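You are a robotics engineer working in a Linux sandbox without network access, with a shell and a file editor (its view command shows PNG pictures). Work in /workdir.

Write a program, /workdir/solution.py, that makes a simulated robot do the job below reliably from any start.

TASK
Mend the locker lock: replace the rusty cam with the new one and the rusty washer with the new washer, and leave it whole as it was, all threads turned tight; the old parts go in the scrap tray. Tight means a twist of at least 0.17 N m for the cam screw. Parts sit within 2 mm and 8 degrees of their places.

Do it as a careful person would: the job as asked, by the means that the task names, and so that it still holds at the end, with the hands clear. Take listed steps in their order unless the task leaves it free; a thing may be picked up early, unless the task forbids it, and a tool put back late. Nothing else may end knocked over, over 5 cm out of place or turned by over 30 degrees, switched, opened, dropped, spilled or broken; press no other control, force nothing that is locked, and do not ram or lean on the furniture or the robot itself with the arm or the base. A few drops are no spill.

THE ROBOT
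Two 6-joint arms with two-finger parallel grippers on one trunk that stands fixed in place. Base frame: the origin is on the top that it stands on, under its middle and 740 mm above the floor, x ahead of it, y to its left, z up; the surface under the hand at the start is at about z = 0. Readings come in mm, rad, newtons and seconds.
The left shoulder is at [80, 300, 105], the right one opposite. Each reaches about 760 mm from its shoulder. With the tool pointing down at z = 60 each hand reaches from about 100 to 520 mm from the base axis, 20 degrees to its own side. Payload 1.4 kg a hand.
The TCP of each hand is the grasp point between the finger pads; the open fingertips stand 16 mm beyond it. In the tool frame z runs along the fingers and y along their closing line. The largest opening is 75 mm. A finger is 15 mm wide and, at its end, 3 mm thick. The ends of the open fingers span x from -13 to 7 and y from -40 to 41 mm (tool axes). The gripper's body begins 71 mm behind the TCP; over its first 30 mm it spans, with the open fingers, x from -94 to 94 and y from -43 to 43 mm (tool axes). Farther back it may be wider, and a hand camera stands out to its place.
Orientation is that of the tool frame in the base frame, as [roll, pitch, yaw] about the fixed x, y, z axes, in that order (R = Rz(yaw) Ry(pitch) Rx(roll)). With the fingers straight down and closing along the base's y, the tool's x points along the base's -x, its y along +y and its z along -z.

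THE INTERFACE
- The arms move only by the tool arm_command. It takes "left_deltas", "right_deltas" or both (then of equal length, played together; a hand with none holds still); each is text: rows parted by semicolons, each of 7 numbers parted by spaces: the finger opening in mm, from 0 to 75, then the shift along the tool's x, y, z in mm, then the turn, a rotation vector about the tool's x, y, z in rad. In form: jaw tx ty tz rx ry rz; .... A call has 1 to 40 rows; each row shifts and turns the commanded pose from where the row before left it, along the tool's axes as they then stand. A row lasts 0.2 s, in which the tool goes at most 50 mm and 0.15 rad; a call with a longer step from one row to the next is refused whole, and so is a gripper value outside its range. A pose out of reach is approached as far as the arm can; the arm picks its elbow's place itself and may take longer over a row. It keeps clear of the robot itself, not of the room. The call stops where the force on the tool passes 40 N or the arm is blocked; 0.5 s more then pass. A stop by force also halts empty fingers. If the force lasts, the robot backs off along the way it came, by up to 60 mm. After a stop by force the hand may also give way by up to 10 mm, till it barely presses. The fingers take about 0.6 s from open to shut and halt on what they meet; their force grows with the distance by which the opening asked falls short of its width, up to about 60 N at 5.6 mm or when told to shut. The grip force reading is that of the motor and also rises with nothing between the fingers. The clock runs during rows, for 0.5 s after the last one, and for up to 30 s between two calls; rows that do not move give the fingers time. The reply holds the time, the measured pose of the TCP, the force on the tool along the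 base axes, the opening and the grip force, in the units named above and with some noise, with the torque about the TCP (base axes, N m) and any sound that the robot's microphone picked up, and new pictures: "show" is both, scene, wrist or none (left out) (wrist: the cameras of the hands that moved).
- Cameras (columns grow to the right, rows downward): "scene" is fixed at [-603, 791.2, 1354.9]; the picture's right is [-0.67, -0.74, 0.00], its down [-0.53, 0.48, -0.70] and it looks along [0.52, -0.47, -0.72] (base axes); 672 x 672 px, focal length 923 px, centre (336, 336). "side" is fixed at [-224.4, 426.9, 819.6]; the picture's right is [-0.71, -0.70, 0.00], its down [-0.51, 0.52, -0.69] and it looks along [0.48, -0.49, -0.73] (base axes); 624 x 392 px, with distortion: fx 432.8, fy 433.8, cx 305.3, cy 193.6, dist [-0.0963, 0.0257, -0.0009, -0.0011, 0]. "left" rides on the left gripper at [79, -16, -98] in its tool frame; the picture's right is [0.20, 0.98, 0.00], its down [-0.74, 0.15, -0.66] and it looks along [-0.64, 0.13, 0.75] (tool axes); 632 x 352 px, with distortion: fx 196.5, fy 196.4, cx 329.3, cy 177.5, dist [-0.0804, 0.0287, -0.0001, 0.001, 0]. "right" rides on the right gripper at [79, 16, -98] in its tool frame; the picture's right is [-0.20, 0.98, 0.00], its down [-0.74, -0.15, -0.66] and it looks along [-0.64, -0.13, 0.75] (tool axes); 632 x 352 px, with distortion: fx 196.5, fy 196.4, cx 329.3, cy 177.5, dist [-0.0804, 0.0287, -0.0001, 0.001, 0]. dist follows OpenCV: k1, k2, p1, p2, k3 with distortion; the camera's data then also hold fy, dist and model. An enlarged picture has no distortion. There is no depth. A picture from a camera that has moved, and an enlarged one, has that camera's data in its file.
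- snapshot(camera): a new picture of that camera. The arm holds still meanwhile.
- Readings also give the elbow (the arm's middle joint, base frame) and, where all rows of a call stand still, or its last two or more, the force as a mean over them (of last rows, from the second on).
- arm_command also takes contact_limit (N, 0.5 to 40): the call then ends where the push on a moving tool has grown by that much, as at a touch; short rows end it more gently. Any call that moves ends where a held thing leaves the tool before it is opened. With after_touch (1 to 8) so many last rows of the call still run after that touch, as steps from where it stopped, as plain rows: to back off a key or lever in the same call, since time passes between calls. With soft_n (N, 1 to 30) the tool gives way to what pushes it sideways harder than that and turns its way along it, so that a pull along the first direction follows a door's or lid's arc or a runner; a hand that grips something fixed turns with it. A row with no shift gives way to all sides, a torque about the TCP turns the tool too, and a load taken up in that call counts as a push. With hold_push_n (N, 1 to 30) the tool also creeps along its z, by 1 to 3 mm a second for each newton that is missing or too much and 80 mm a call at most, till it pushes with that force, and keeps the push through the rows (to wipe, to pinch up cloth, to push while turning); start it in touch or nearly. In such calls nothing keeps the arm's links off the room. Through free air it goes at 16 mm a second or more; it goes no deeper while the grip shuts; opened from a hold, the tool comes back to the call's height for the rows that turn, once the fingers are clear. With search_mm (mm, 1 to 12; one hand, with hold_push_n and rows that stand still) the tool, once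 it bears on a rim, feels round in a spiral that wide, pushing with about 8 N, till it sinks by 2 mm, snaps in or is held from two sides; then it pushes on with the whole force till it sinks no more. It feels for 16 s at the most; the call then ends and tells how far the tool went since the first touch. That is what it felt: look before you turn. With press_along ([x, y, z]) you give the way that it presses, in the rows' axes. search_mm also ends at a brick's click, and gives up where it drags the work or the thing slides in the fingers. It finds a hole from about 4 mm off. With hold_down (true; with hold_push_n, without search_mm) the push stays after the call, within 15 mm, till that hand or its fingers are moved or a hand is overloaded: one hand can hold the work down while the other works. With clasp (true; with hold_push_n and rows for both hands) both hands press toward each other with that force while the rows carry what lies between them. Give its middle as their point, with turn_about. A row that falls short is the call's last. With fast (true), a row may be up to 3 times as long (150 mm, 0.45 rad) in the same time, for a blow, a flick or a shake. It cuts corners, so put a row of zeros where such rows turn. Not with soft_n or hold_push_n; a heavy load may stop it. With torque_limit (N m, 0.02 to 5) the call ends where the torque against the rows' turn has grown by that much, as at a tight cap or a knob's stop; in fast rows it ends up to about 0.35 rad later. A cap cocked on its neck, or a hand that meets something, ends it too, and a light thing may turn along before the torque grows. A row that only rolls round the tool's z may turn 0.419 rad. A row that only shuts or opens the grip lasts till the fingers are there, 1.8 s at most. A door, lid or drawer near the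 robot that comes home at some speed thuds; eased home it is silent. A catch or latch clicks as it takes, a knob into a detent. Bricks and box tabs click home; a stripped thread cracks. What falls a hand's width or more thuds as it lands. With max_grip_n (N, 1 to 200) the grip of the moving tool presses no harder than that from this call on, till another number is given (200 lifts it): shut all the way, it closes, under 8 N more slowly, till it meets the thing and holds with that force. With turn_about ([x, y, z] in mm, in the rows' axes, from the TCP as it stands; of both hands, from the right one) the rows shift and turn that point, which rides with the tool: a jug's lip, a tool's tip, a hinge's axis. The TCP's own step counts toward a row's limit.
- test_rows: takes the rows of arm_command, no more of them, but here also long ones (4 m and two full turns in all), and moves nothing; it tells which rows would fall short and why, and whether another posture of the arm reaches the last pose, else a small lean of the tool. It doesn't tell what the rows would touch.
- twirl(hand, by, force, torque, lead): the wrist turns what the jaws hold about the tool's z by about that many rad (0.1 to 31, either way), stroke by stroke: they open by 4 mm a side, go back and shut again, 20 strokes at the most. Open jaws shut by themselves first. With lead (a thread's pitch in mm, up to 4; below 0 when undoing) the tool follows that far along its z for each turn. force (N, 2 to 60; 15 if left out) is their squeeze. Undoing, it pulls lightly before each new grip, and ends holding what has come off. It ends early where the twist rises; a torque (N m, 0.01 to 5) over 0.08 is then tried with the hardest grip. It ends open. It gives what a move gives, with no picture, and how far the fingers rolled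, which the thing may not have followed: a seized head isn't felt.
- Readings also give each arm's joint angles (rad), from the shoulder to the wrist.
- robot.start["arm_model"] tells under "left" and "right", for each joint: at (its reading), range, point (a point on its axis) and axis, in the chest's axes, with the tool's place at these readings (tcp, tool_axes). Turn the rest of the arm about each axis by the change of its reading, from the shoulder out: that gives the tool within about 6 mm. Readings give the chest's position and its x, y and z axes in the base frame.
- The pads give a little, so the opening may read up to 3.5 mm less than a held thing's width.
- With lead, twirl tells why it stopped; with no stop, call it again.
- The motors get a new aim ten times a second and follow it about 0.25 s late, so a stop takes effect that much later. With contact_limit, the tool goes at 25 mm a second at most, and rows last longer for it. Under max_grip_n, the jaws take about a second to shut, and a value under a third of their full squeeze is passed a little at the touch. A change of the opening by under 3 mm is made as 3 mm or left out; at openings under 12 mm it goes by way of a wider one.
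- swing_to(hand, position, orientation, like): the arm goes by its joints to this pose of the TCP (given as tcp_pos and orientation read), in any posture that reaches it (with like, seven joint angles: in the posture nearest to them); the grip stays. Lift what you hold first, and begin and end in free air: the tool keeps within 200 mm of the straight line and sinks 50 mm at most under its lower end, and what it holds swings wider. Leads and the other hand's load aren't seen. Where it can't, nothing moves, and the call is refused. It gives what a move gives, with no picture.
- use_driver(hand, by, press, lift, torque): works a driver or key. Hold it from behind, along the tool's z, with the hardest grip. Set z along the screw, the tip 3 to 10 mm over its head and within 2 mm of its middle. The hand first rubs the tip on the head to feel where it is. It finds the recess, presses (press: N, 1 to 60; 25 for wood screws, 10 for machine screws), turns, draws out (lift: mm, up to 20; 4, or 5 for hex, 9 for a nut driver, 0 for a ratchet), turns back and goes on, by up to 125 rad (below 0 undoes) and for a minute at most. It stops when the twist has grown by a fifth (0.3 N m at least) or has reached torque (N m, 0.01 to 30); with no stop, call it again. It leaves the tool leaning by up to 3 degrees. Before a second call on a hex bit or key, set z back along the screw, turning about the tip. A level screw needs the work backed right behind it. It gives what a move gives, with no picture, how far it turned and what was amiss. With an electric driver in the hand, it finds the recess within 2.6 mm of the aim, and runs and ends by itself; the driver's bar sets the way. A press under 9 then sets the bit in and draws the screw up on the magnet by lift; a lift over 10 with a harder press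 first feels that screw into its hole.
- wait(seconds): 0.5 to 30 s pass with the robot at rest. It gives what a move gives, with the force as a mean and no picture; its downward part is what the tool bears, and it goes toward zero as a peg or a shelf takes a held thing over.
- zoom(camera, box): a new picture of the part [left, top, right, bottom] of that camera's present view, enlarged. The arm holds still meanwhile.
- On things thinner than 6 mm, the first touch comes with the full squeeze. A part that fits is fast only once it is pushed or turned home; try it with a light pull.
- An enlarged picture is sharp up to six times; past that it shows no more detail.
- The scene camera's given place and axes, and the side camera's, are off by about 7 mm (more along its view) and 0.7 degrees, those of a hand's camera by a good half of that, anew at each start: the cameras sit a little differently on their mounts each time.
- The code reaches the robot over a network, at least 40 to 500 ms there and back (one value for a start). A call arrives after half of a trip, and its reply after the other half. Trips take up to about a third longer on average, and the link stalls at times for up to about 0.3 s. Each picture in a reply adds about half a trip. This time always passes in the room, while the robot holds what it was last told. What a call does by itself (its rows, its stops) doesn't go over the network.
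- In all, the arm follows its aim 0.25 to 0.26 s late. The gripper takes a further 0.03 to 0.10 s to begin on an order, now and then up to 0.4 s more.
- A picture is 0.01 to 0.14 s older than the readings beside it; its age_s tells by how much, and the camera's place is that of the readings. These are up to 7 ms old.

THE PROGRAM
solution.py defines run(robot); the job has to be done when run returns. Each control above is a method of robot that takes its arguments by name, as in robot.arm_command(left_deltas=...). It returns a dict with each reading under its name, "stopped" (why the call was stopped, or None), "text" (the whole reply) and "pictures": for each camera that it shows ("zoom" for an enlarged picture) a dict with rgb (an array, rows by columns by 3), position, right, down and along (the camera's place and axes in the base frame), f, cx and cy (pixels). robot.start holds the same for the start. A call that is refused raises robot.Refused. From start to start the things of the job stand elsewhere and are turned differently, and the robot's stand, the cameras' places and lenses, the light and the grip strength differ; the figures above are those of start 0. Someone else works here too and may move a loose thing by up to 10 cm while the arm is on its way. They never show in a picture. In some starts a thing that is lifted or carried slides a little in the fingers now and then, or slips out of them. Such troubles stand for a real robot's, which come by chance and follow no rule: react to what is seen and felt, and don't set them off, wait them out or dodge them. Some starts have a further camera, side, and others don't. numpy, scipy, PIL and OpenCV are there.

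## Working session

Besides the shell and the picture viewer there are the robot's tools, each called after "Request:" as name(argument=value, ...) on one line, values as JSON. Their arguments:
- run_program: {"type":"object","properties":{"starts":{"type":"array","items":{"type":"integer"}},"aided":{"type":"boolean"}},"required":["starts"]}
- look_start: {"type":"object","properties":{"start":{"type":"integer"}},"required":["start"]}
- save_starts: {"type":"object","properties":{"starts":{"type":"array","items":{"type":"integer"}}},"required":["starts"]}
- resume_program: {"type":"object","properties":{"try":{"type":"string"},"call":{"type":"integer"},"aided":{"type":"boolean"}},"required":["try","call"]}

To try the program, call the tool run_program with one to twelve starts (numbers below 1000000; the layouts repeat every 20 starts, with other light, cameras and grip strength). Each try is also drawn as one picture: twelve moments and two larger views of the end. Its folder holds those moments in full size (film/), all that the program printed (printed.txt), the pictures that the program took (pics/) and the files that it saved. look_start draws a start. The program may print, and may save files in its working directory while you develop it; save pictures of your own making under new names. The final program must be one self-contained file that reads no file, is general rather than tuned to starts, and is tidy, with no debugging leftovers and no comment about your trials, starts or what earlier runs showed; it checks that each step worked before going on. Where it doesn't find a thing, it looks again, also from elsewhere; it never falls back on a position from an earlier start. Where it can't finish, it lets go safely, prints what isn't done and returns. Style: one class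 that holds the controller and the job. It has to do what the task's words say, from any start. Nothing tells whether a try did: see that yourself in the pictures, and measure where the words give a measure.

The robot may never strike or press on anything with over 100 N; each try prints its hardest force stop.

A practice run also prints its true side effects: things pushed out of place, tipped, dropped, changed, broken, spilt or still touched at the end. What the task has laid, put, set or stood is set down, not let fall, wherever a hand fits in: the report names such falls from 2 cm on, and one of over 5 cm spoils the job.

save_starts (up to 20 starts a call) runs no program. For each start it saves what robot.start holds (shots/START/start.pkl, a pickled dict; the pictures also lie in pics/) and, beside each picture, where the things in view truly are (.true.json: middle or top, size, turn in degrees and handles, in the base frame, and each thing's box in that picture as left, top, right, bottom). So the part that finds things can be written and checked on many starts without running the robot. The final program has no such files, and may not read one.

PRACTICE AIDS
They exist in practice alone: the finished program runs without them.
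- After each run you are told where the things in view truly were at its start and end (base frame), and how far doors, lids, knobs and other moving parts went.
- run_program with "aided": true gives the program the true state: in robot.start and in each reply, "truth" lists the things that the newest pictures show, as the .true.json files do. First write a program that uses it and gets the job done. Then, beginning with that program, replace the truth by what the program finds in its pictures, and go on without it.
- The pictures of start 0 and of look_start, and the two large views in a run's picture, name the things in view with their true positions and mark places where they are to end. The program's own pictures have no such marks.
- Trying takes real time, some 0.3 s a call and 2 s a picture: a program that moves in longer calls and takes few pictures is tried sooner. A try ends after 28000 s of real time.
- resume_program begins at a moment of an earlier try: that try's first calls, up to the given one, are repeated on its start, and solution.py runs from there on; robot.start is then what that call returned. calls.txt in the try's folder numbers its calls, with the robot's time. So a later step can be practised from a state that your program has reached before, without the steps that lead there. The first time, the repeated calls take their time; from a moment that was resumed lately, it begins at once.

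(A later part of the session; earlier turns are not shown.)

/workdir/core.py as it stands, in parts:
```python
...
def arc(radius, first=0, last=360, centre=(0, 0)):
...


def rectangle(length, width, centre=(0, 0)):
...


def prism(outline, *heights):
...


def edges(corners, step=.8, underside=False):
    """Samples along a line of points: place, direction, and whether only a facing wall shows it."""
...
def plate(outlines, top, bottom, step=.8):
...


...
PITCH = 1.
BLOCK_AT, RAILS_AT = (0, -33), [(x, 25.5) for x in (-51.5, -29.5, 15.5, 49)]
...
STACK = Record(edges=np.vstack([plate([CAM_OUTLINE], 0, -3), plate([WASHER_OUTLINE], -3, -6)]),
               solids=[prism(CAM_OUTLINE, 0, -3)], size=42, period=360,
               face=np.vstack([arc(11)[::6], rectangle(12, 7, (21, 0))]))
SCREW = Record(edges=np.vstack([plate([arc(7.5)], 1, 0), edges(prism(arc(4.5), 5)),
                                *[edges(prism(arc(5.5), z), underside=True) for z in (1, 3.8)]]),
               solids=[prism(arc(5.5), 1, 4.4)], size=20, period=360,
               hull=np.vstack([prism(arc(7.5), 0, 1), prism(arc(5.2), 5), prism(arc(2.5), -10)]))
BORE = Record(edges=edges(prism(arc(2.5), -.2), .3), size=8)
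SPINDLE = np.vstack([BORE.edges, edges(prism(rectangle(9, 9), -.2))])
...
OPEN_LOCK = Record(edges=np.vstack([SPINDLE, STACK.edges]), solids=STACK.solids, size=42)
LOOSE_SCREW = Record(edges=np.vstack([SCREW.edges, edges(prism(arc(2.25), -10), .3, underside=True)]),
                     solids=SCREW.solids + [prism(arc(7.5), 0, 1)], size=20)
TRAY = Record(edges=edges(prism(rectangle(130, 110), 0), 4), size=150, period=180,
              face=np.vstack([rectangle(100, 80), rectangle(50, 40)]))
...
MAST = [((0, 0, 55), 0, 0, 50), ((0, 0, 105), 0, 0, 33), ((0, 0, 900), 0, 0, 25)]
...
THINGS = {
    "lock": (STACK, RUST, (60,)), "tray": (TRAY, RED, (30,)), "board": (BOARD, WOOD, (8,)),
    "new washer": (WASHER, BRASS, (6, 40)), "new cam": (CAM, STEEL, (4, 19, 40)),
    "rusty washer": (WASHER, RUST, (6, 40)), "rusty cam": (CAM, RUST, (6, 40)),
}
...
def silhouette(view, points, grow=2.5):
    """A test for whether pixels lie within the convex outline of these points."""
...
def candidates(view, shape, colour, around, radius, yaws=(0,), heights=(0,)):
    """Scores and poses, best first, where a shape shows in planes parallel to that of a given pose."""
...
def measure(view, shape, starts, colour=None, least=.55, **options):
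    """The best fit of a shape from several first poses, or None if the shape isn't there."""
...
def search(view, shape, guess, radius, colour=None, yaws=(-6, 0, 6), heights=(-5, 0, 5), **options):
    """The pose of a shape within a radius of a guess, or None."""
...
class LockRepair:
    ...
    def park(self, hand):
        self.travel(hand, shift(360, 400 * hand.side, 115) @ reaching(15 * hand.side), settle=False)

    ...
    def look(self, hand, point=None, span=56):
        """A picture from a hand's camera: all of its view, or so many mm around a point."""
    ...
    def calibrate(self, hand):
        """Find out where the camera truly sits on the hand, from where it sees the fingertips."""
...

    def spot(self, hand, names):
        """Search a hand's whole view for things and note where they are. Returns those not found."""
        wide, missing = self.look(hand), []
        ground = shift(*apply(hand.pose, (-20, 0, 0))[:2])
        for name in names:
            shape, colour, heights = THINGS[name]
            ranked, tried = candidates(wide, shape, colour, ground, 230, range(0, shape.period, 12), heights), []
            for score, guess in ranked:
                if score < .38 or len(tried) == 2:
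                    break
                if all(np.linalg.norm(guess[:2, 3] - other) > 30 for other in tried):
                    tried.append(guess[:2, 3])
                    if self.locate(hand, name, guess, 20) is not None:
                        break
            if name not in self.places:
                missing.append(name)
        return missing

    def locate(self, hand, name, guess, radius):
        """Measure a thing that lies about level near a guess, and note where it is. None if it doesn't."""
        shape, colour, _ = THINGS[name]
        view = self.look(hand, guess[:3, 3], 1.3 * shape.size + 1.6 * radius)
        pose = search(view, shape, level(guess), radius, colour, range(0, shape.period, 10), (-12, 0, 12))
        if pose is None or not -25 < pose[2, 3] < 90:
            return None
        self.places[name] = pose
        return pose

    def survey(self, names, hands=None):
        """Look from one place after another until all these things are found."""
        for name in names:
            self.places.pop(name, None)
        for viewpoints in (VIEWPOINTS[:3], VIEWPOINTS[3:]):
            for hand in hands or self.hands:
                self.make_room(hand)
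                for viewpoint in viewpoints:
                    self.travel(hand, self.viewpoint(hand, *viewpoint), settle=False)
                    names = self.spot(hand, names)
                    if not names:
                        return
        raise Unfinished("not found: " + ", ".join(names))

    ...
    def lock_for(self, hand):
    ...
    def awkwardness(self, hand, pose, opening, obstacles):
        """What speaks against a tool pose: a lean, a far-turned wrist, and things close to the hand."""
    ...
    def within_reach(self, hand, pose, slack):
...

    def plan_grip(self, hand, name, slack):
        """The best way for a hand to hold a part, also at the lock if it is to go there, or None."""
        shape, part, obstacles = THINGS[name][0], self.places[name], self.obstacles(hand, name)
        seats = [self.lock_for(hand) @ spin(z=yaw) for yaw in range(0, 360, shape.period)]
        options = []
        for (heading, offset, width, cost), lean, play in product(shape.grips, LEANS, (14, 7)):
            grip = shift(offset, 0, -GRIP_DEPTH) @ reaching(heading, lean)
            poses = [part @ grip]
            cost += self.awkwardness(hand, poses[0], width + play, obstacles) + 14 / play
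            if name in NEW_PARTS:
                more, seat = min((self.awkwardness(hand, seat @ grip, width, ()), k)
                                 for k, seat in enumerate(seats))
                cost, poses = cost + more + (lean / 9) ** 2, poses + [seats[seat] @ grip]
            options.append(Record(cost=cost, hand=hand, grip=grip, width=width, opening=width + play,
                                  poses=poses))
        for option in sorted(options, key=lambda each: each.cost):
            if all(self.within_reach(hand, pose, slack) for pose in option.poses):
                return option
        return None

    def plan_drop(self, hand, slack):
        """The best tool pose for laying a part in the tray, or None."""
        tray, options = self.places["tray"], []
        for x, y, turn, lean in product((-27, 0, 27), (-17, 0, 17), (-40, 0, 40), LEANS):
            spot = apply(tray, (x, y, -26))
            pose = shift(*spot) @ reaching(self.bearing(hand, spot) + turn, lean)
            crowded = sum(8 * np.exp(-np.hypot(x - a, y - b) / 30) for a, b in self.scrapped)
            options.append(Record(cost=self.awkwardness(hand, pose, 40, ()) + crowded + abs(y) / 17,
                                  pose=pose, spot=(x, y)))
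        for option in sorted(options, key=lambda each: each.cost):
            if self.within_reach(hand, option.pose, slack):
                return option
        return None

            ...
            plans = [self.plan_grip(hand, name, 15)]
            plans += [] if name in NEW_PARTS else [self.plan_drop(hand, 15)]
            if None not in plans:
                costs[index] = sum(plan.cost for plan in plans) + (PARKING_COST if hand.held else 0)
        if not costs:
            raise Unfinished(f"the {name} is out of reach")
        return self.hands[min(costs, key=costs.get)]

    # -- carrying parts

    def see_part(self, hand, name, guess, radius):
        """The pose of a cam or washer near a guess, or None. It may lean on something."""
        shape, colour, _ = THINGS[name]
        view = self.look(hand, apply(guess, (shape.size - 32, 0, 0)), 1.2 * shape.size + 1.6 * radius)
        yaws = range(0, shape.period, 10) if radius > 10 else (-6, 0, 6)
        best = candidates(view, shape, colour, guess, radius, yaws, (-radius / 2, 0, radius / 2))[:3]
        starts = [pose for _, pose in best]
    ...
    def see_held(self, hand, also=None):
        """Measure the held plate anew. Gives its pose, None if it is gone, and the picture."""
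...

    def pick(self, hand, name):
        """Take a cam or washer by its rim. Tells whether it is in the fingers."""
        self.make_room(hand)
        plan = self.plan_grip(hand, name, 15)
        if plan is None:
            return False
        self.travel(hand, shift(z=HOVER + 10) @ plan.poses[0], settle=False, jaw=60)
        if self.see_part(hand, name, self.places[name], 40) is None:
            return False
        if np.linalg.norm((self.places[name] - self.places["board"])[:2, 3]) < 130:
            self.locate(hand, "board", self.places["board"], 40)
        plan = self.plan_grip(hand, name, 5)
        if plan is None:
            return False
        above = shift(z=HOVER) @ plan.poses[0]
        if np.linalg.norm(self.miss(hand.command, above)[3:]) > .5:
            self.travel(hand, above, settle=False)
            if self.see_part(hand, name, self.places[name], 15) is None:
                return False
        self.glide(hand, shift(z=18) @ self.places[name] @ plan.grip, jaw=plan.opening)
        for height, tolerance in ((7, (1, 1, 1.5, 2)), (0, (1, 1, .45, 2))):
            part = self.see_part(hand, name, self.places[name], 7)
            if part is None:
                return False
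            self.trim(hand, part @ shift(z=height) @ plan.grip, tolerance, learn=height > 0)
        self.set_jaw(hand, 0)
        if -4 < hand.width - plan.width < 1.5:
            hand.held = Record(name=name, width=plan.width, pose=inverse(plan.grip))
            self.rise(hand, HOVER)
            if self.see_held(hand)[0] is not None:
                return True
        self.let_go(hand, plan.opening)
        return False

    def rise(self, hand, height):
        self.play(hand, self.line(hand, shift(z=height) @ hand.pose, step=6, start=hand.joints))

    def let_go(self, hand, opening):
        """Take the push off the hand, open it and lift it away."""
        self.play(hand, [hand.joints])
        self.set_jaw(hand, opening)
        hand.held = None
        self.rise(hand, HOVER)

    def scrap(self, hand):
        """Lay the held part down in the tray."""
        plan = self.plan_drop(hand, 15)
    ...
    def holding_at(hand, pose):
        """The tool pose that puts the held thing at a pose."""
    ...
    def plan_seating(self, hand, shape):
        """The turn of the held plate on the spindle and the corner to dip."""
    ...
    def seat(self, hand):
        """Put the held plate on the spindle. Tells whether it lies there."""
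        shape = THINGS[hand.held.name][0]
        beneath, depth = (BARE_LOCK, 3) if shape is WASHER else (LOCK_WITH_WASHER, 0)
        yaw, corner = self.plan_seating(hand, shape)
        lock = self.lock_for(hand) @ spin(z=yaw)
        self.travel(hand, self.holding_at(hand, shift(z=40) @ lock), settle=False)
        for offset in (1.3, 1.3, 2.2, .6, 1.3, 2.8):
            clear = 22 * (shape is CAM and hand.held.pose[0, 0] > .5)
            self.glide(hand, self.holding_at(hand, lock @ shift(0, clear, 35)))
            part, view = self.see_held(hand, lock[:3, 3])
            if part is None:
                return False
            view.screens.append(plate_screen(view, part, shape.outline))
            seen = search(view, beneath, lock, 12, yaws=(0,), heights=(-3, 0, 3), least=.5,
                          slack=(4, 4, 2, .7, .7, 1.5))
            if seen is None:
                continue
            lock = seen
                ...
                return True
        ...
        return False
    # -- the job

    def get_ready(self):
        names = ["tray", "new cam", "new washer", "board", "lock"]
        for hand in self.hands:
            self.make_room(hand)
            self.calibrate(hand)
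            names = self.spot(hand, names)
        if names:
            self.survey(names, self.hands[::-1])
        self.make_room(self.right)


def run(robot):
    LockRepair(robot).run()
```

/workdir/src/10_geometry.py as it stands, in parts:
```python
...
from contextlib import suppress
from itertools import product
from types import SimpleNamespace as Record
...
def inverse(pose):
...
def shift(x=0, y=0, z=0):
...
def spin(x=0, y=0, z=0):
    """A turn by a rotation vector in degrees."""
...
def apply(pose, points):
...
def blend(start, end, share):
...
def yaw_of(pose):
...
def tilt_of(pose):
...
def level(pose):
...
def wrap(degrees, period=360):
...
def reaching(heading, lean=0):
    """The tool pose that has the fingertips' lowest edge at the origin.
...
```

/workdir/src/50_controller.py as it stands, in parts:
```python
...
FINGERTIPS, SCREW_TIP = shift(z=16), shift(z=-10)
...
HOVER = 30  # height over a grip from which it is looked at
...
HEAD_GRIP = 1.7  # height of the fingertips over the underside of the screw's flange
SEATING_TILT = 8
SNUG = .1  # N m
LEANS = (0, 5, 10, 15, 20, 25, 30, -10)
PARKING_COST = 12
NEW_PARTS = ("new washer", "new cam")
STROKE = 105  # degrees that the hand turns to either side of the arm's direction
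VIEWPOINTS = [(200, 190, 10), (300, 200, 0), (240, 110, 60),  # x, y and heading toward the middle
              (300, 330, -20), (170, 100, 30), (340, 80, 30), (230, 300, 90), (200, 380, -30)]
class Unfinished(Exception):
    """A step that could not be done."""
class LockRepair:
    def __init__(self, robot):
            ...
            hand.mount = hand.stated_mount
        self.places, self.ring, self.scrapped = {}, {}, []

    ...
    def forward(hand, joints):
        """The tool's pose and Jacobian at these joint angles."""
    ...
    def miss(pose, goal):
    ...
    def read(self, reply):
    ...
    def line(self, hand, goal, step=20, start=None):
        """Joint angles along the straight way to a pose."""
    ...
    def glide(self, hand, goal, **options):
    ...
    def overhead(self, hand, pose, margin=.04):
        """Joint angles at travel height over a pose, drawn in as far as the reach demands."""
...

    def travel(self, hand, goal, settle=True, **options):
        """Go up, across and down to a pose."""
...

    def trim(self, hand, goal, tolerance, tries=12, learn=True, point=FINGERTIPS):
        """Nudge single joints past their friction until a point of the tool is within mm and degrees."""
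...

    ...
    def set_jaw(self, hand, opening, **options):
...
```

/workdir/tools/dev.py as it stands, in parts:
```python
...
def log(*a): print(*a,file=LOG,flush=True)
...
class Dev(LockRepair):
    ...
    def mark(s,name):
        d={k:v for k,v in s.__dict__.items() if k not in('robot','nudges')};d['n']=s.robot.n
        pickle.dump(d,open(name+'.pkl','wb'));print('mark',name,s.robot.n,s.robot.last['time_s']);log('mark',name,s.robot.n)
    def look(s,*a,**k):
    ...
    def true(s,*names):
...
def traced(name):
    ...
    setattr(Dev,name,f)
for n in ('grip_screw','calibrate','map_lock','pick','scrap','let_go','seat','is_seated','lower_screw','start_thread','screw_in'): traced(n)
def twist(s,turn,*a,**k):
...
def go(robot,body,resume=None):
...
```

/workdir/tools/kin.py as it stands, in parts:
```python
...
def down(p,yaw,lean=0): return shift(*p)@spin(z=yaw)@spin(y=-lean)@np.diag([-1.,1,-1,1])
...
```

```bash
cd /workdir && python3 - <<'E'
p='src/20_shapes.py';s=open(p).read()
s=s.replace('''TRAY = Record(''','''BLOCK = Record(edges=np.vstack([plate([rectangle(28, 22)], 0, -12), edges(prism(arc(3.5), 0), .3)]), size=28)
TRAY = Record(''')
open(p,'w').write(s)

p='src/50_controller.py';s=open(p).read()
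s=s.replace("SNUG = .1  # N m\n","""SNUG, TIGHT = .1, (.22, .2, .18)  # N m; the lower twists are for fingers that slip at the higher
RUN_UP = 45  # degrees of free turn, which a stop on torque needs to tell the joints' friction
AIMS = [(0, 0), (0, -.5), (0, .5), (.7, 0), (-.7, 0), (0, -1), (0, 1)]  # tried around a hole's middle
""").replace("self.places, self.ring, self.scrapped = {}, {}, []","self.places, self.ring, self.laid, self.failed = {}, {}, [], []\n        self.screw_parked = False")
open(p,'w').write(s)

p='src/60_sight.py';s=open(p).read()
a=s.index('    def spot(');b=s.index('    def locate(')
s=s[:a]+'''    def spot(self, hand, names):
        """Search a hand's whole view for things and note where they are. Gives those not found."""
        wide = self.look(hand)
        return [name for name in names if not self.spot_one(hand, wide, name)]

    def spot_one(self, hand, wide, name):
        shape, colour, heights = THINGS[name]
        ground, tried = shift(*apply(hand.pose, (-20, 0, 0))[:2]), []
        for score, guess in candidates(wide, shape, colour, ground, 230, range(0, shape.period, 12), heights):
            if score < .38 or len(tried) == 2:
                break
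            if all(np.linalg.norm(guess[:2, 3] - other) > 30 for other in tried):
                tried.append(guess[:2, 3])
                if self.locate(hand, name, guess, 20) is not None:
                    return True
        return False

'''+s[b:]
a=s.index('    def survey(')
s=s[:a]+'''    def survey(self, names, first):
        """Look from one place after another until all these things are found."""
        for viewpoints in (VIEWPOINTS[:3], VIEWPOINTS[3:]):
            for hand in (first, self.other(first)):
                self.make_room(hand)
                for viewpoint in viewpoints:
                    self.travel(hand, self.viewpoint(hand, *viewpoint), settle=False)
                    names = self.spot(hand, names)
                    if not names:
                        return
        raise Unfinished("not found: " + ", ".join(names))

    def find(self, hand, name):
        """Look for a thing anew: where it was, all round the hand, and then from other places."""
        self.play(hand, self.way_up(hand))
        if self.locate(hand, name, self.places[name], 30) is None and self.spot(hand, [name]):
            self.survey([name], hand)

    def other(self, hand):
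        return self.left if hand is self.right else self.right

    def make_room(self, hand):
        other = self.other(hand)
        if other.pose[1, 3] * other.side < 280:
            self.park(other)

'''
open(p,'w').write(s)

p='src/50_controller.py';s=open(p).read()
a=s.index('    def travel(');b=s.index('    def trim(')
s=s[:a]+'''    def way_up(self, hand):
        up = self.overhead(hand, hand.command, -.03)
        if up is None:
            raise Unfinished(f"the {hand.name} arm finds no way up")
        return self.line(hand, self.forward(hand, up)[0])

    def travel(self, hand, goal, **options):
        """Go up, across and down to a pose."""
        across = self.overhead(hand, goal)
        if across is None:
            raise Unfinished(f"a place is out of the {hand.name} arm's reach")
        return self.play(hand, self.way_up(hand) + [across] + self.line(hand, goal, start=across), **options)

    def rise(self, hand, height):
        self.play(hand, self.line(hand, shift(z=height) @ hand.pose, step=6, start=hand.joints))

'''+s[b:]
s+='''
    def let_go(self, hand, opening):
        """Take the push off the hand, open it and lift it away."""
        self.play(hand, [hand.joints])
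        self.set_jaw(hand, opening)
        hand.held = None
        self.rise(hand, HOVER)

'''
open(p,'w').write(s)

open('src/70_screw.py','w').write('''    # -- turning the screw

    def see_base(self, shape, guess, radius, screw_height=None):
        """The pose of the lock's cam or of the block, by a close look of the right hand, and the picture."""
        for wider in (0, 15, 30):
            middle = apply(guess, (9 * (shape is STACK), 0, 0))
            view = self.look(self.right, middle, 44 + 1.6 * (radius + wider))
            if screw_height is not None:
                view.screens.append(silhouette(view, apply(guess @ shift(z=screw_height), SCREW.head)))
            pose = search(view, shape, guess, radius + wider)
            if pose is not None:
                return pose, view
        return None, view

    @staticmethod
    def over(thing, heading, height):
        """The tool pose that has the fingertips at a height over a thing."""
        return thing @ shift(z=height) @ reaching(heading - yaw_of(thing))

    def map_lock(self):
        """Measure the lock all along a stroke, as the readings' error changes with the wrist's turn."""
        hand, lock = self.right, level(self.places["lock"])
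        headings = self.bearing(hand, lock[:3, 3]) + np.linspace(STROKE, -STROKE, 5)
        self.make_room(hand)
        self.travel(hand, self.over(lock, headings[0], 50), jaw=50)
        lock = self.see_base(STACK, lock, 40)[0]
        for heading in headings:
            if lock is not None:
                self.play(hand, self.orbit(lambda _: lock, heading, 22))
                lock = self.ring[heading] = self.see_base(STACK, lock, 12)[0]
        if lock is None:
            raise Unfinished("the lock isn't to be seen from close by")
        self.places["lock"] = hand.lock = self.ring[headings[2]]

    def lock_at(self, heading):
        headings = sorted(self.ring)
        share = np.interp(heading, headings, range(len(headings)))
        index = min(int(share), len(headings) - 2)
        return blend(self.ring[headings[index]], self.ring[headings[index + 1]], share - index)

    def heading(self, hand, pose):
        """Which way a tool pose faces, within half a turn of the arm's own direction."""
        bearing = self.bearing(hand, pose[:3, 3])
        return bearing + wrap(yaw_of(pose) + 180 - bearing)

    def orbit(self, lock_at, heading, height):
        """The right hand's way round the lock's axis to a heading, at a height over the cam."""
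        hand = self.right
        first = self.heading(hand, hand.command)
        path = self.line(hand, self.over(lock_at(first), first, height))
        for between in np.linspace(first, heading, int(abs(heading - first) / 7.5) + 2)[1:]:
            path += self.line(hand, self.over(lock_at(between), between, height), start=path[-1])
        return path

    def twist(self, turn, pull=0, step=7.5, **limits):
        """Turn the gripped screw by so many degrees (undoing if above 0), aiming mm above its thread.

        Tells how far the hand turned, how far it rose beyond the thread's lead, and if the twist stopped it.
        """
        hand = self.right
        first = self.heading(hand, hand.pose)
        grip = inverse(self.lock_at(first)) @ hand.pose

        def threaded(angle):
            return self.lock_at(first + angle) @ shift(z=PITCH * angle / 360) @ spin(z=angle) @ grip

        path = [hand.aim]
        for angle in np.linspace(0, turn, int(abs(turn) / step) + 2):
            path += self.line(hand, shift(z=pull) @ threaded(angle), start=path[-1])
        stopped = self.play(hand, path[1:], **limits)
        turned = self.heading(hand, hand.pose) - first
        return Record(turned=turned, rise=(hand.pose - threaded(turned))[2, 3],
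                      resisted="torque" in (stopped or "") and hand.width > 7)

    def see_screw(self, shape, guess, height):
        """The pose of the screw that stands in the lock or the block, or None, and its height there."""
        base, view = self.see_base(shape, guess, 5, height)
        if base is None:
            return None, height
        view.screens.pop()
        if shape is STACK:
            starts, play = [base @ shift(z=max(height + more, 0)) for more in (0, -.8, .8, -1.6, 1.6)], .15
        else:
            starts, play = [base @ shift(*aside) for aside in [(0, 0), *arc(.9)[:-1:8]]], .7
        screw = measure(view, SCREW, starts, least=.4, slack=(play, play, .15 / play, .1, .1, .1), reach=.5)
        return screw, (height if screw is None else (inverse(base) @ screw)[2, 3])

    def pinch_head(self, screw, heading):
        """Shut the right hand on the head of a standing screw. Tells whether it has it."""
        hand = self.right
        self.trim(hand, self.over(screw, heading, HEAD_GRIP), (1.2, 1.2, .55, 2.5))
        self.set_jaw(hand, 0)
        if 7.5 < hand.width < 11:
            return True
        self.set_jaw(hand, 24)
        return False

    def grip_screw(self, heading, height):
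        """Take the head of the screw that stands in the lock. Gives the screw's height."""
        for _ in range(5):
            self.play(self.right, self.orbit(self.lock_at, heading, height + 10), jaw=24)
            screw, height = self.see_screw(STACK, self.lock_at(heading), height)
            if screw is not None and self.pinch_head(screw, heading):
                return height
        raise Unfinished("the screw's head can't be gripped")

    def unscrew(self):
        """Undo the screw stroke by stroke under a light pull, until it comes away in the fingers."""
        hand, height = self.right, 0
        for _ in range(30):
            height = self.grip_screw(min(self.ring), height)
            stroke = self.twist(2 * STROKE, pull=14)
            if stroke.rise > 4 and hand.width > 7:
                hand.held = Record(name="screw", width=11, pose=inverse(HEAD_HOLD))
                return
            if hand.width > 7:
                self.twist(-15, pull=8)
                height += PITCH * (stroke.turned - 15) / 360
            self.set_jaw(hand, 24)
        raise Unfinished("the screw doesn't come out")

    def screw_in(self, height):
        """Turn the screw in stroke by stroke until it bears on the cam, and then tighten it."""
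        for _ in range(20):
            run_up = RUN_UP * (height < .6)
            height = self.grip_screw(max(self.ring) - run_up, height)
            if run_up:
                self.twist(run_up)
            stroke = self.twist(-2 * STROKE, pull=-2, torque_limit=SNUG)
            self.set_jaw(self.right, 24)
            if (stroke.resisted and height < 1.2 or height < -.2) and self.tighten():
                return
            height = max(0, height + PITCH * (stroke.turned + run_up) / 360)
        raise Unfinished("the screw doesn't get tight")

    def tighten(self):
        """Turn the screw slowly onto its seat. Tells whether it withstood the twist that is asked for."""
        for torque in TIGHT:
            self.grip_screw(np.median(list(self.ring)), 0)
            back = self.twist(RUN_UP).turned
            stroke = self.twist(-RUN_UP - 28, pull=-3, step=2, torque_limit=torque)
            self.set_jaw(self.right, 24)
            if stroke.resisted and back + stroke.turned < 12:
                return True
        return False

    # -- carrying the screw

    def see_held_screw(self, also=None):
        """Measure the held screw anew. Gives its pose, None if it is gone, and the picture."""
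        hand = self.right
        middle = apply(hand.pose @ hand.held.pose, (0, 0, -5))
        view = self.look(hand, middle, 40) if also is None else self.look(hand, (middle + also) / 2, 52)
        if hand.width < 6:
            return None, view
        starts = [hand.pose @ inverse(HEAD_HOLD) @ shift(x, 0, 2.5) @ spin(y=tilt) @ shift(z=-2.5)
                  for x in np.arange(-2.8, 3, .7) for tilt in (0, -9, 9, -18, 18)]
        screw = measure(view, LOOSE_SCREW, starts, least=.5, slack=(1, 1, .2, 1, 4, .01), reach=.5)
        if screw is not None:
            hand.held.pose = inverse(hand.pose) @ screw
            view.screens.append(silhouette(view, apply(screw, SCREW.hull), 4))
        return screw, view

    def see_hole(self, shape, guess, radius):
        """Measure the held screw and the thing with the hole beneath it. Gives the latter, or None."""
        screw, view = self.see_held_screw(guess[:3, 3])
        if screw is None:
            return None
        return search(view, shape, guess, radius, yaws=(-4, 0, 4), heights=(-radius / 3, 0, radius / 3),
                      least=.5, slack=(4, 4, 3, 1, 1, 2))

    def follow_hole(self, shape, guess):
        """Measure the thing with the hole again, while the screw is close over it."""
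        hand = self.right
        view = self.look(hand, guess[:3, 3], 52)
        view.screens.append(silhouette(view, apply(hand.pose @ hand.held.pose, SCREW.hull), 8))
        seen = search(view, shape, guess, 4, yaws=(0,), heights=(-1.5, 0, 1.5), least=.5,
                      slack=(3, 3, 2, .7, .7, 1.5))
        return guess if seen is None else seen

    def over_hole(self, hole, heading, height):
        """The tool pose that holds the screw upright with its tip at a height over a hole."""
        tip = hole @ shift(z=height) @ spin(z=heading - yaw_of(hole))
        return self.holding_at(self.right, tip @ inverse(SCREW_TIP))

    def lower_screw(self, shape, hole, heading):
        """Steer the held screw's tip into a hole by sight. Tells whether it is in."""
        hand = self.right
        for height, radius in ((20, 12), (9, 6)):
            self.glide(hand, self.over_hole(hole, heading, height))
            hole = self.see_hole(shape, hole, radius)
            if hole is None:
                return False
        tip = hand.held.pose @ SCREW_TIP
        self.trim(hand, self.over_hole(hole, heading, 3), (.8, .8, 1, 3), 3, point=tip)
        for aim in AIMS:
            presses = 0
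            for _ in range(12):
                hole = self.follow_hole(shape, hole)
                target = hole @ spin(z=heading - yaw_of(hole)) @ shift(*aim)
                *aside, height = (inverse(target) @ hand.pose @ tip)[:3, 3]
                if height < -2.1 and np.linalg.norm(aside) < 2.5:
                    return True
                if presses > 2 and height > -.6:
                    break
                presses += bool(presses or height < -.6 or (np.linalg.norm(aside) < .55 and height < 2.2))
                goal = self.over_hole(target, heading, height - 1.5 if presses else 1.2)
                self.trim(hand, goal, (.25, .25, .6, 4), 1, False, tip)
        return False

    def start_thread(self):
        """Put the held screw in the spindle and turn it until it withstands a pull."""
        hand, heading = self.right, max(self.ring)
        self.make_room(hand)
        for _ in range(6):
            self.travel(hand, self.over_hole(self.lock_at(heading), heading, 40))
            if self.lower_screw(OPEN_LOCK, self.lock_at(heading), heading):
                self.twist(-2 * STROKE, pull=-9)
                self.play(hand, [hand.joints])
                before = hand.pose
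                self.rise(hand, 14)
                if (hand.pose - before)[2, 3] < 5 or hand.width < 6:
                    self.let_go(hand, 24)
                    return
            self.rise(hand, 20)
            if hand.width < 6:
                raise Unfinished("the screw has left the fingers")
        raise Unfinished("the screw's thread doesn't catch")

    def plan_block(self):
        """The right hand's best heading at the spares board's block, or None if it is out of reach."""
        hand, block = self.right, level(self.places["board"] @ shift(*BLOCK_AT, 12))
        obstacles = self.obstacles(hand, "screw")
        poses = {heading: self.over(block, heading, 14)
                 for heading in self.bearing(hand, block[:3, 3]) + np.arange(-105, 106, 15)}
        for heading in sorted(poses, key=lambda each: self.awkwardness(hand, poses[each], 24, obstacles)):
            if self.within_reach(hand, poses[heading], 8):
                return heading
        return None

    def go_to_block(self):
        """Bring the right hand over the block, wherever it now is. Gives its pose and the heading."""
        hand = self.right
        for _ in range(4):
            heading, known = self.plan_block(), self.places["board"]
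            if heading is None:
                break
            self.make_room(hand)
            self.travel(hand, self.over(level(known @ shift(*BLOCK_AT, 12)), heading, 70))
            board = self.locate(hand, "board", known, 40)
            if board is None:
                self.find(hand, "board")
            elif np.linalg.norm((board - known)[:2, 3]) < 20:
                return board @ shift(*BLOCK_AT, 12), heading
        raise Unfinished("the block for the screw can't be reached")

    def park_screw(self):
        """Stand the screw in the block, which frees the right hand."""
        hand = self.right
        for _ in range(4):
            if self.lower_screw(BLOCK, *self.go_to_block()):
                self.play(hand, self.line(hand, shift(z=-17) @ hand.pose, step=3, start=hand.joints))
                self.let_go(hand, 24)
                self.screw_parked = True
                return
            self.rise(hand, 20)
            if hand.width < 6:
                raise Unfinished("the screw has left the fingers")
        raise Unfinished("the screw doesn't go into the block")

    def unpark_screw(self):
        hand = self.right
        for _ in range(5):
            screw, heading = self.go_to_block()
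            for height in (24, 10):
                if screw is not None:
                    self.play(hand, self.line(hand, self.over(screw, heading, height)), jaw=24)
                    screw = self.see_screw(BLOCK, screw, 0)[0]
            if screw is not None and self.pinch_head(screw, heading):
                hand.held = Record(name="screw", width=11, pose=inverse(HEAD_HOLD))
                self.rise(hand, HOVER)
                if hand.width > 6:
                    self.screw_parked = False
                    return
                self.let_go(hand, 24)
        raise Unfinished("the screw can't be taken from the block")

''')
p='src/20_shapes.py';s=open(p).read()
s=s.replace("""               hull=np.vstack([prism(arc(7.5), 0, 1), prism(arc(5.2), 5), prism(arc(2.5), -10)]))
""","""               head=np.vstack([prism(arc(7.5), 0, 1), prism(arc(5.2), 5)]))
SCREW.hull = np.vstack([SCREW.head, prism(arc(2.5), -10)])
""");open(p,'w').write(s)
p='src/50_controller.py';s=open(p).read()
s=s.replace("SEATING_TILT = 8\n","HEAD_HOLD = shift(z=HEAD_GRIP) @ reaching(0)\nSEATING_TILT = 8\n");open(p,'w').write(s)

p='src/75_parts.py';s=open(p).read()
s=s.replace("""            cost += self.awkwardness(hand, poses[0], width + play, obstacles) + 14 / play
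""","""            cost += self.awkwardness(hand, poses[0], width + play, obstacles) + 14 / play
            cost += sum(5 * np.exp(-np.linalg.norm(self.miss(poses[0], pose)[3:]) / .4) for pose in self.failed)
""")
a=s.index('    def plan_drop(');b=s.index('    # -- carrying parts')
s=s[:a]+'''    def plan_drop(self, hand, place, slack):
        """The best tool pose for laying a part in the tray or on the board, or None."""
        obstacles, options = [(inverse(shift(*top)), np.zeros(2), radius) for top, _, _, radius in MAST], []
        taken = self.laid + [self.places[name][:3, 3] for name in NEW_PARTS]
        for spot, turn, lean in product(SPOTS[place], (-80, -40, 0, 40, 80), LEANS):
            point = apply(self.places[place], spot)
            pose = shift(*point) @ reaching(self.bearing(hand, point) + turn, lean)
            crowded = sum(8 * np.exp(-np.linalg.norm((point - other)[:2]) / 30) for other in taken)
            options.append(Record(cost=self.awkwardness(hand, pose, 40, obstacles) + crowded + abs(spot[1]) / 17,
                                  pose=pose, point=point))
        for option in sorted(options, key=lambda each: each.cost):
            if self.within_reach(hand, option.pose, slack):
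                return option
        return None

    def choose_hand(self, name):
        """The hand for a part. The right one may have to put the screw away, which counts against it."""
        costs = {}
        for index, hand in enumerate(self.hands):
            grip = self.plan_grip(hand, name, 15)
            if grip is None or (hand.held and self.plan_block() is None):
                continue
            costs[index] = grip.cost + PARKING_COST * bool(hand.held)
            if name in NEW_PARTS:
                costs[index] += PARKING_COST * (hand.lock is None)
            else:
                drop = self.plan_drop(hand, "tray", 15)
                costs[index] += RELAY_COST if drop is None else drop.cost
        if not costs:
            raise Unfinished(f"the {name} is out of reach")
        return self.hands[min(costs, key=costs.get)]

'''+s[b:]
s=s.replace("""            if name in NEW_PARTS:
                more, seat = min(""","""            if name in NEW_PARTS and to_lock:
                more, seat = min(""").replace("def plan_grip(self, hand, name, slack):","def plan_grip(self, hand, name, slack, to_lock=True):")
s=s.replace("""        for option in sorted(options, key=lambda each: each.cost):
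            if all(self.within_reach(hand, pose, slack) for pose in option.poses):
                return option
        return None
""","""        for option in sorted(options, key=lambda each: each.cost):
            if all(self.within_reach(hand, pose, slack) for pose in option.poses):
                return option
        if name in NEW_PARTS and to_lock and (option := self.plan_grip(hand, name, slack, False)):
            option.cost += RELAY_COST
            return option
        return None
""")
a=s.index('    def pick(')
s=s[:a]+'''    def pick(self, hand, name):
        """Take a cam or washer by its rim. Tells whether it is in the fingers."""
        self.make_room(hand)
        self.travel(hand, shift(z=HOVER + 10) @ self.plan_grip(hand, name, 15).poses[0], jaw=60)
        if self.see_part(hand, name, self.places[name], 40) is None:
            return False
        if np.linalg.norm((self.places[name] - self.places["board"])[:2, 3]) < 130:
            self.locate(hand, "board", self.places["board"], 40)
        plan = self.plan_grip(hand, name, 5)
        if plan is None:
            return False
        above = shift(z=HOVER) @ plan.poses[0]
        if np.linalg.norm(self.miss(hand.command, above)[3:]) > .5:
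            self.travel(hand, above)
            if self.see_part(hand, name, self.places[name], 15) is None:
                return False
        self.glide(hand, shift(z=18) @ self.places[name] @ plan.grip, jaw=plan.opening)
        for height, tolerance in ((7, (1, 1, 1.5, 2)), (0, (1, 1, .45, 2))):
            part = self.see_part(hand, name, self.places[name], 7)
            if part is None:
                return False
            self.trim(hand, part @ shift(z=height) @ plan.grip, tolerance, learn=height > 0)
        if hand.lock is None and name in OLD_PARTS and not self.failed:
            hand.lock = part @ shift(z=3 * (name == "rusty washer"))
        self.set_jaw(hand, 0)
        if -4 < hand.width - plan.width < 1.5:
            hand.held = Record(name=name, width=plan.width, pose=inverse(plan.grip))
            self.rise(hand, HOVER)
            if self.see_held(hand)[0] is not None:
                return True
        self.failed.append(plan.poses[0])
        self.let_go(hand, plan.opening)
        return False

    def fetch(self, name):
        """Get a cam or washer into the fingers of the better hand. Gives that hand."""
        self.failed = []
        for _ in range(7):
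            hand = self.choose_hand(name)
            if hand.held:
                self.park_screw()
            elif self.pick(hand, name):
                return hand
            else:
                self.find(hand, name)
        raise Unfinished(f"the {name} can't be picked up")

    def lay_down(self, hand, place):
        """Lay the held part in the tray or on the board. Tells whether it got there."""
        for _ in range(4):
            plan, known = self.plan_drop(hand, place, 15), self.places[place]
            if plan is None:
                return False
            self.make_room(hand)
            self.travel(hand, shift(z=60) @ plan.pose)
            seen = self.locate(hand, place, known, 40)
            if seen is None:
                self.find(hand, place)
            elif np.linalg.norm((seen - known)[:2, 3]) < 30 and (plan := self.plan_drop(hand, place, 5)):
                break
        else:
            raise Unfinished(f"the {place} isn't to be seen from close by")
        self.glide(hand, shift(z=45) @ plan.pose)
        if not self.holds(hand):
            return False
        self.play(hand, self.line(hand, shift(z=-8) @ plan.pose, step=8))
        self.places[hand.held.name] = level(hand.pose @ hand.held.pose)
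        self.laid.append(plan.point)
        self.let_go(hand, hand.held.width + 10)
        return True

    @staticmethod
    def holds(hand):
        return hand.held is not None and hand.width > max(hand.held.width - 12, 6)

    def in_tray(self, name):
        local = inverse(self.places["tray"]) @ self.places[name]
        return abs(local[0, 3]) < 58 and abs(local[1, 3]) < 48 and local[2, 3] < -5

    def regain(self, hand, name):
        """Set aside a part that the hand couldn't deliver, or let it be lost, and find it again."""
        if self.holds(hand) and not self.lay_down(hand, "board") and self.holds(hand):
            raise Unfinished(f"there is no place for the {name}")
        hand.held = None
        self.set_jaw(hand, 60)
        self.find(hand, name)

'''
s=s.replace(", settle=False","")
open(p,'w').write(s)

p='src/78_seat.py';s=open(p).read()
s=s.replace("""        yaw, corner = self.plan_seating(hand, shape)
        lock = self.lock_for(hand) @ spin(z=yaw)
        self.travel(hand, self.holding_at(hand, shift(z=40) @ lock), settle=False)
""","""        plan = self.plan_seating(hand, shape)
        if plan is None:
            return False
        lock, corner = self.lock_for(hand) @ spin(z=plan[0]), plan[1]
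        radius = 30 if hand.lock is None else 12
        self.travel(hand, self.holding_at(hand, shift(z=40) @ lock))
""").replace("""search(view, beneath, lock, 12, yaws=(0,), heights=(-3, 0, 3), least=.5,
                          slack=(4, 4, 2, .7, .7, 1.5))""","""search(view, beneath, lock, radius, yaws=(0,), heights=np.linspace(-radius, radius, 3) / 4,
                          least=.5, slack=np.array([4, 4, 2, .7, .7, 1.5]) * radius / 12)""")
open(p,'w').write(s+'\n')
p='src/60_sight.py';s=open(p).read();open(p,'w').write(s.replace(", settle=False",""))
p='src/50_controller.py';s=open(p).read()
s=s.replace("PARKING_COST = 12\n","PARKING_COST, RELAY_COST = 12, 100\n").replace('NEW_PARTS = ("new washer", "new cam")\n','''OLD_PARTS, NEW_PARTS = ("rusty cam", "rusty washer"), ("new washer", "new cam")
SPOTS = {"tray": list(product((-27, 0, 27), (-17, 0, 17), (-26,))), "board": [(-43, -18, 0), (43, -18, 0)]}
''');open(p,'w').write(s)

open('src/90_job.py','w').write('''    # -- the job

    def get_ready(self):
        names = ["tray", "new cam", "new washer", "board", "lock"]
        for hand in self.hands:
            self.make_room(hand)
            self.calibrate(hand)
            names = self.spot(hand, names)
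        if names:
            self.survey(names, self.right)
        self.map_lock()

    def scrap(self, name):
        """Take an old part off the lock and lay it in the tray."""
        known = self.right.lock if self.left.lock is None else self.left.lock
        self.places[name] = known @ shift(z=-3 * (name == "rusty washer"))
        for _ in range(5):
            hand = self.fetch(name)
            if self.lay_down(hand, "tray"):
                self.rise(hand, HOVER)
                self.find(hand, "tray")
            else:
                self.regain(hand, name)
            if self.in_tray(name):
                return
        raise Unfinished(f"the {name} doesn't get into the tray")

    def fit_new(self, name):
        """Put a new part on the spindle."""
        for _ in range(5):
            hand = self.fetch(name)
            if self.seat(hand):
                return
            self.regain(hand, name)
        raise Unfinished(f"the {name} doesn't go onto the spindle")

    def put_screw_back(self):
        if self.screw_parked:
            self.unpark_screw()
        self.start_thread()
        self.screw_in(5.5)

    def inspect(self):
        """See that the new cam lies as the old one did, under a screw that is down."""
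        heading = np.median(list(self.ring))
        self.play(self.right, self.orbit(self.lock_at, heading, 22), jaw=50)
        cam = self.see_base(STACK, self.lock_at(heading), 5, 0)[0]
        if cam is None or abs(yaw_of(inverse(self.lock_at(heading)) @ cam)) > 8:
            raise Unfinished("the cam doesn't lie as it did")

    def withdraw(self):
        """Set down whatever is still held and take both hands out of the way."""
        for hand in sorted(self.hands, key=lambda each: each.pose[1, 3] * each.side):
            with suppress(Unfinished, self.robot.Refused):
                if self.holds(hand) and hand.held.name == "screw":
                    self.park_screw()
                elif self.holds(hand):
                    self.lay_down(hand, "board")
            with suppress(Unfinished, self.robot.Refused):
                if self.holds(hand):
                    self.play(hand, self.line(hand, shift(z=-hand.pose[2, 3]) @ hand.pose), contact_limit=6)
                self.set_jaw(hand, max(hand.width + 10, 24))
                self.park(hand)

    def run(self):
        steps = [("find the parts", self.get_ready),
                 ("take the screw out", self.unscrew),
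                 *[(f"scrap the {name}", partial(self.scrap, name)) for name in OLD_PARTS],
                 *[(f"fit the {name}", partial(self.fit_new, name)) for name in NEW_PARTS],
                 ("put the screw back and tighten it", self.put_screw_back),
                 ("check the lock", self.inspect)]
        try:
            while steps:
                steps[0][1]()
                steps.pop(0)
            print("Done: the lock is mended and the old parts are in the tray.")
        except (Unfinished, self.robot.Refused) as trouble:
            print(f"Stopped, as {trouble}. Not done: {'; '.join(name for name, _ in steps)}.")
        self.withdraw()


def run(robot):
    LockRepair(robot).run()
''')
p='src/10_geometry.py';s=open(p).read()
s=s.replace("from itertools","from functools import partial\nfrom itertools");open(p,'w').write(s)

p='tools/dev.py';s=open(p).read()
a=s.index("for n in ('grip_screw'");b=s.index("def go(")
s=s[:a]+'''for n in ('calibrate','map_lock','pick','lay_down','let_go','seat','is_seated','lower_screw','start_thread','screw_in','tighten','find','regain','survey','pinch_head','withdraw','in_tray'): traced(n)
def marked(name):
    def f(s,*a):
        r=getattr(LockRepair,name)(s,*a);s.mark('_'.join([name,*a]).replace(' ','_'));return r
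    setattr(Dev,name,f)
for n in ('get_ready','unscrew','scrap','fit_new','park_screw','unpark_screw','start_thread'): marked(n)
def twist(s,turn,*a,**k):
    h=s.right;r=LockRepair.twist(s,turn,*a,**k)
    log(s.robot.n,'  twist',turn,k,'did',round(r.turned,1),'rise',round(r.rise,1),'w',h.width,s.robot.last['right_ft_torque'][2],s.robot.last['right_grasp_force'],'RESISTED' if r.resisted else '');return r
Dev.twist=twist
def see_screw(s,*a):
    r=LockRepair.see_screw(s,*a);log(s.robot.n,'  screw height',round(r[1],2),s.true('cam screw','new cam'));return r
Dev.see_screw=see_screw
def follow_hole(s,shape,g):
    r=LockRepair.follow_hole(s,shape,g);h=s.right;f=r@spin(z=s.heading(h,h.pose)-yaw_of(r));log(s.robot.n,'  tip',(inverse(f)@h.pose@h.held.pose@SCREW_TIP)[:3,3].round(1));return r
Dev.follow_hole=follow_hole
def hook_on(s,hand,corner):
    a=hand.pose@hand.held.pose;LockRepair.hook_on(s,hand,corner);log(s.robot.n,'  hook',corner,a[:3,3],'moved',(hand.pose@hand.held.pose-a)[:3,3],s.robot.last[hand.name+'_wrist_force'])
Dev.hook_on=hook_on
_pg=LockRepair.plan_grip
def plan_grip(s,hand,name,*a):
    p=_pg(s,hand,name,*a)
    log(s.robot.n,'  plan',hand.name,name,a,p and f"cost {p.cost:.1f} h{wrap(yaw_of(p.grip)+180)%360:.0f} l{tilt_of(p.grip):.0f} open {p.opening}");return p
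Dev.plan_grip=plan_grip
'''+s[b:]
s=s.replace("print('mark',name,s.robot.n,s.robot.last['time_s']);log('mark',name,s.robot.n)","log(s.robot.n,'MARK',name,s.robot.last['time_s'])")
open(p,'w').write(s)
E
./build.sh; wc -l core.py; python3 -m pyflakes core.py 2>&1 | head; grep -n "over_lock\|see_lock\|settle" core.py; python3 --version
cat > solution.py <<'E'
import sys; sys.path.insert(0,'/workdir/tools')
from dev import *
def run(robot): go(robot,lambda J:J.run())
E
```

```text
1397 core.py
python3.13: No module named pyflakes
Python 3.13.15
```

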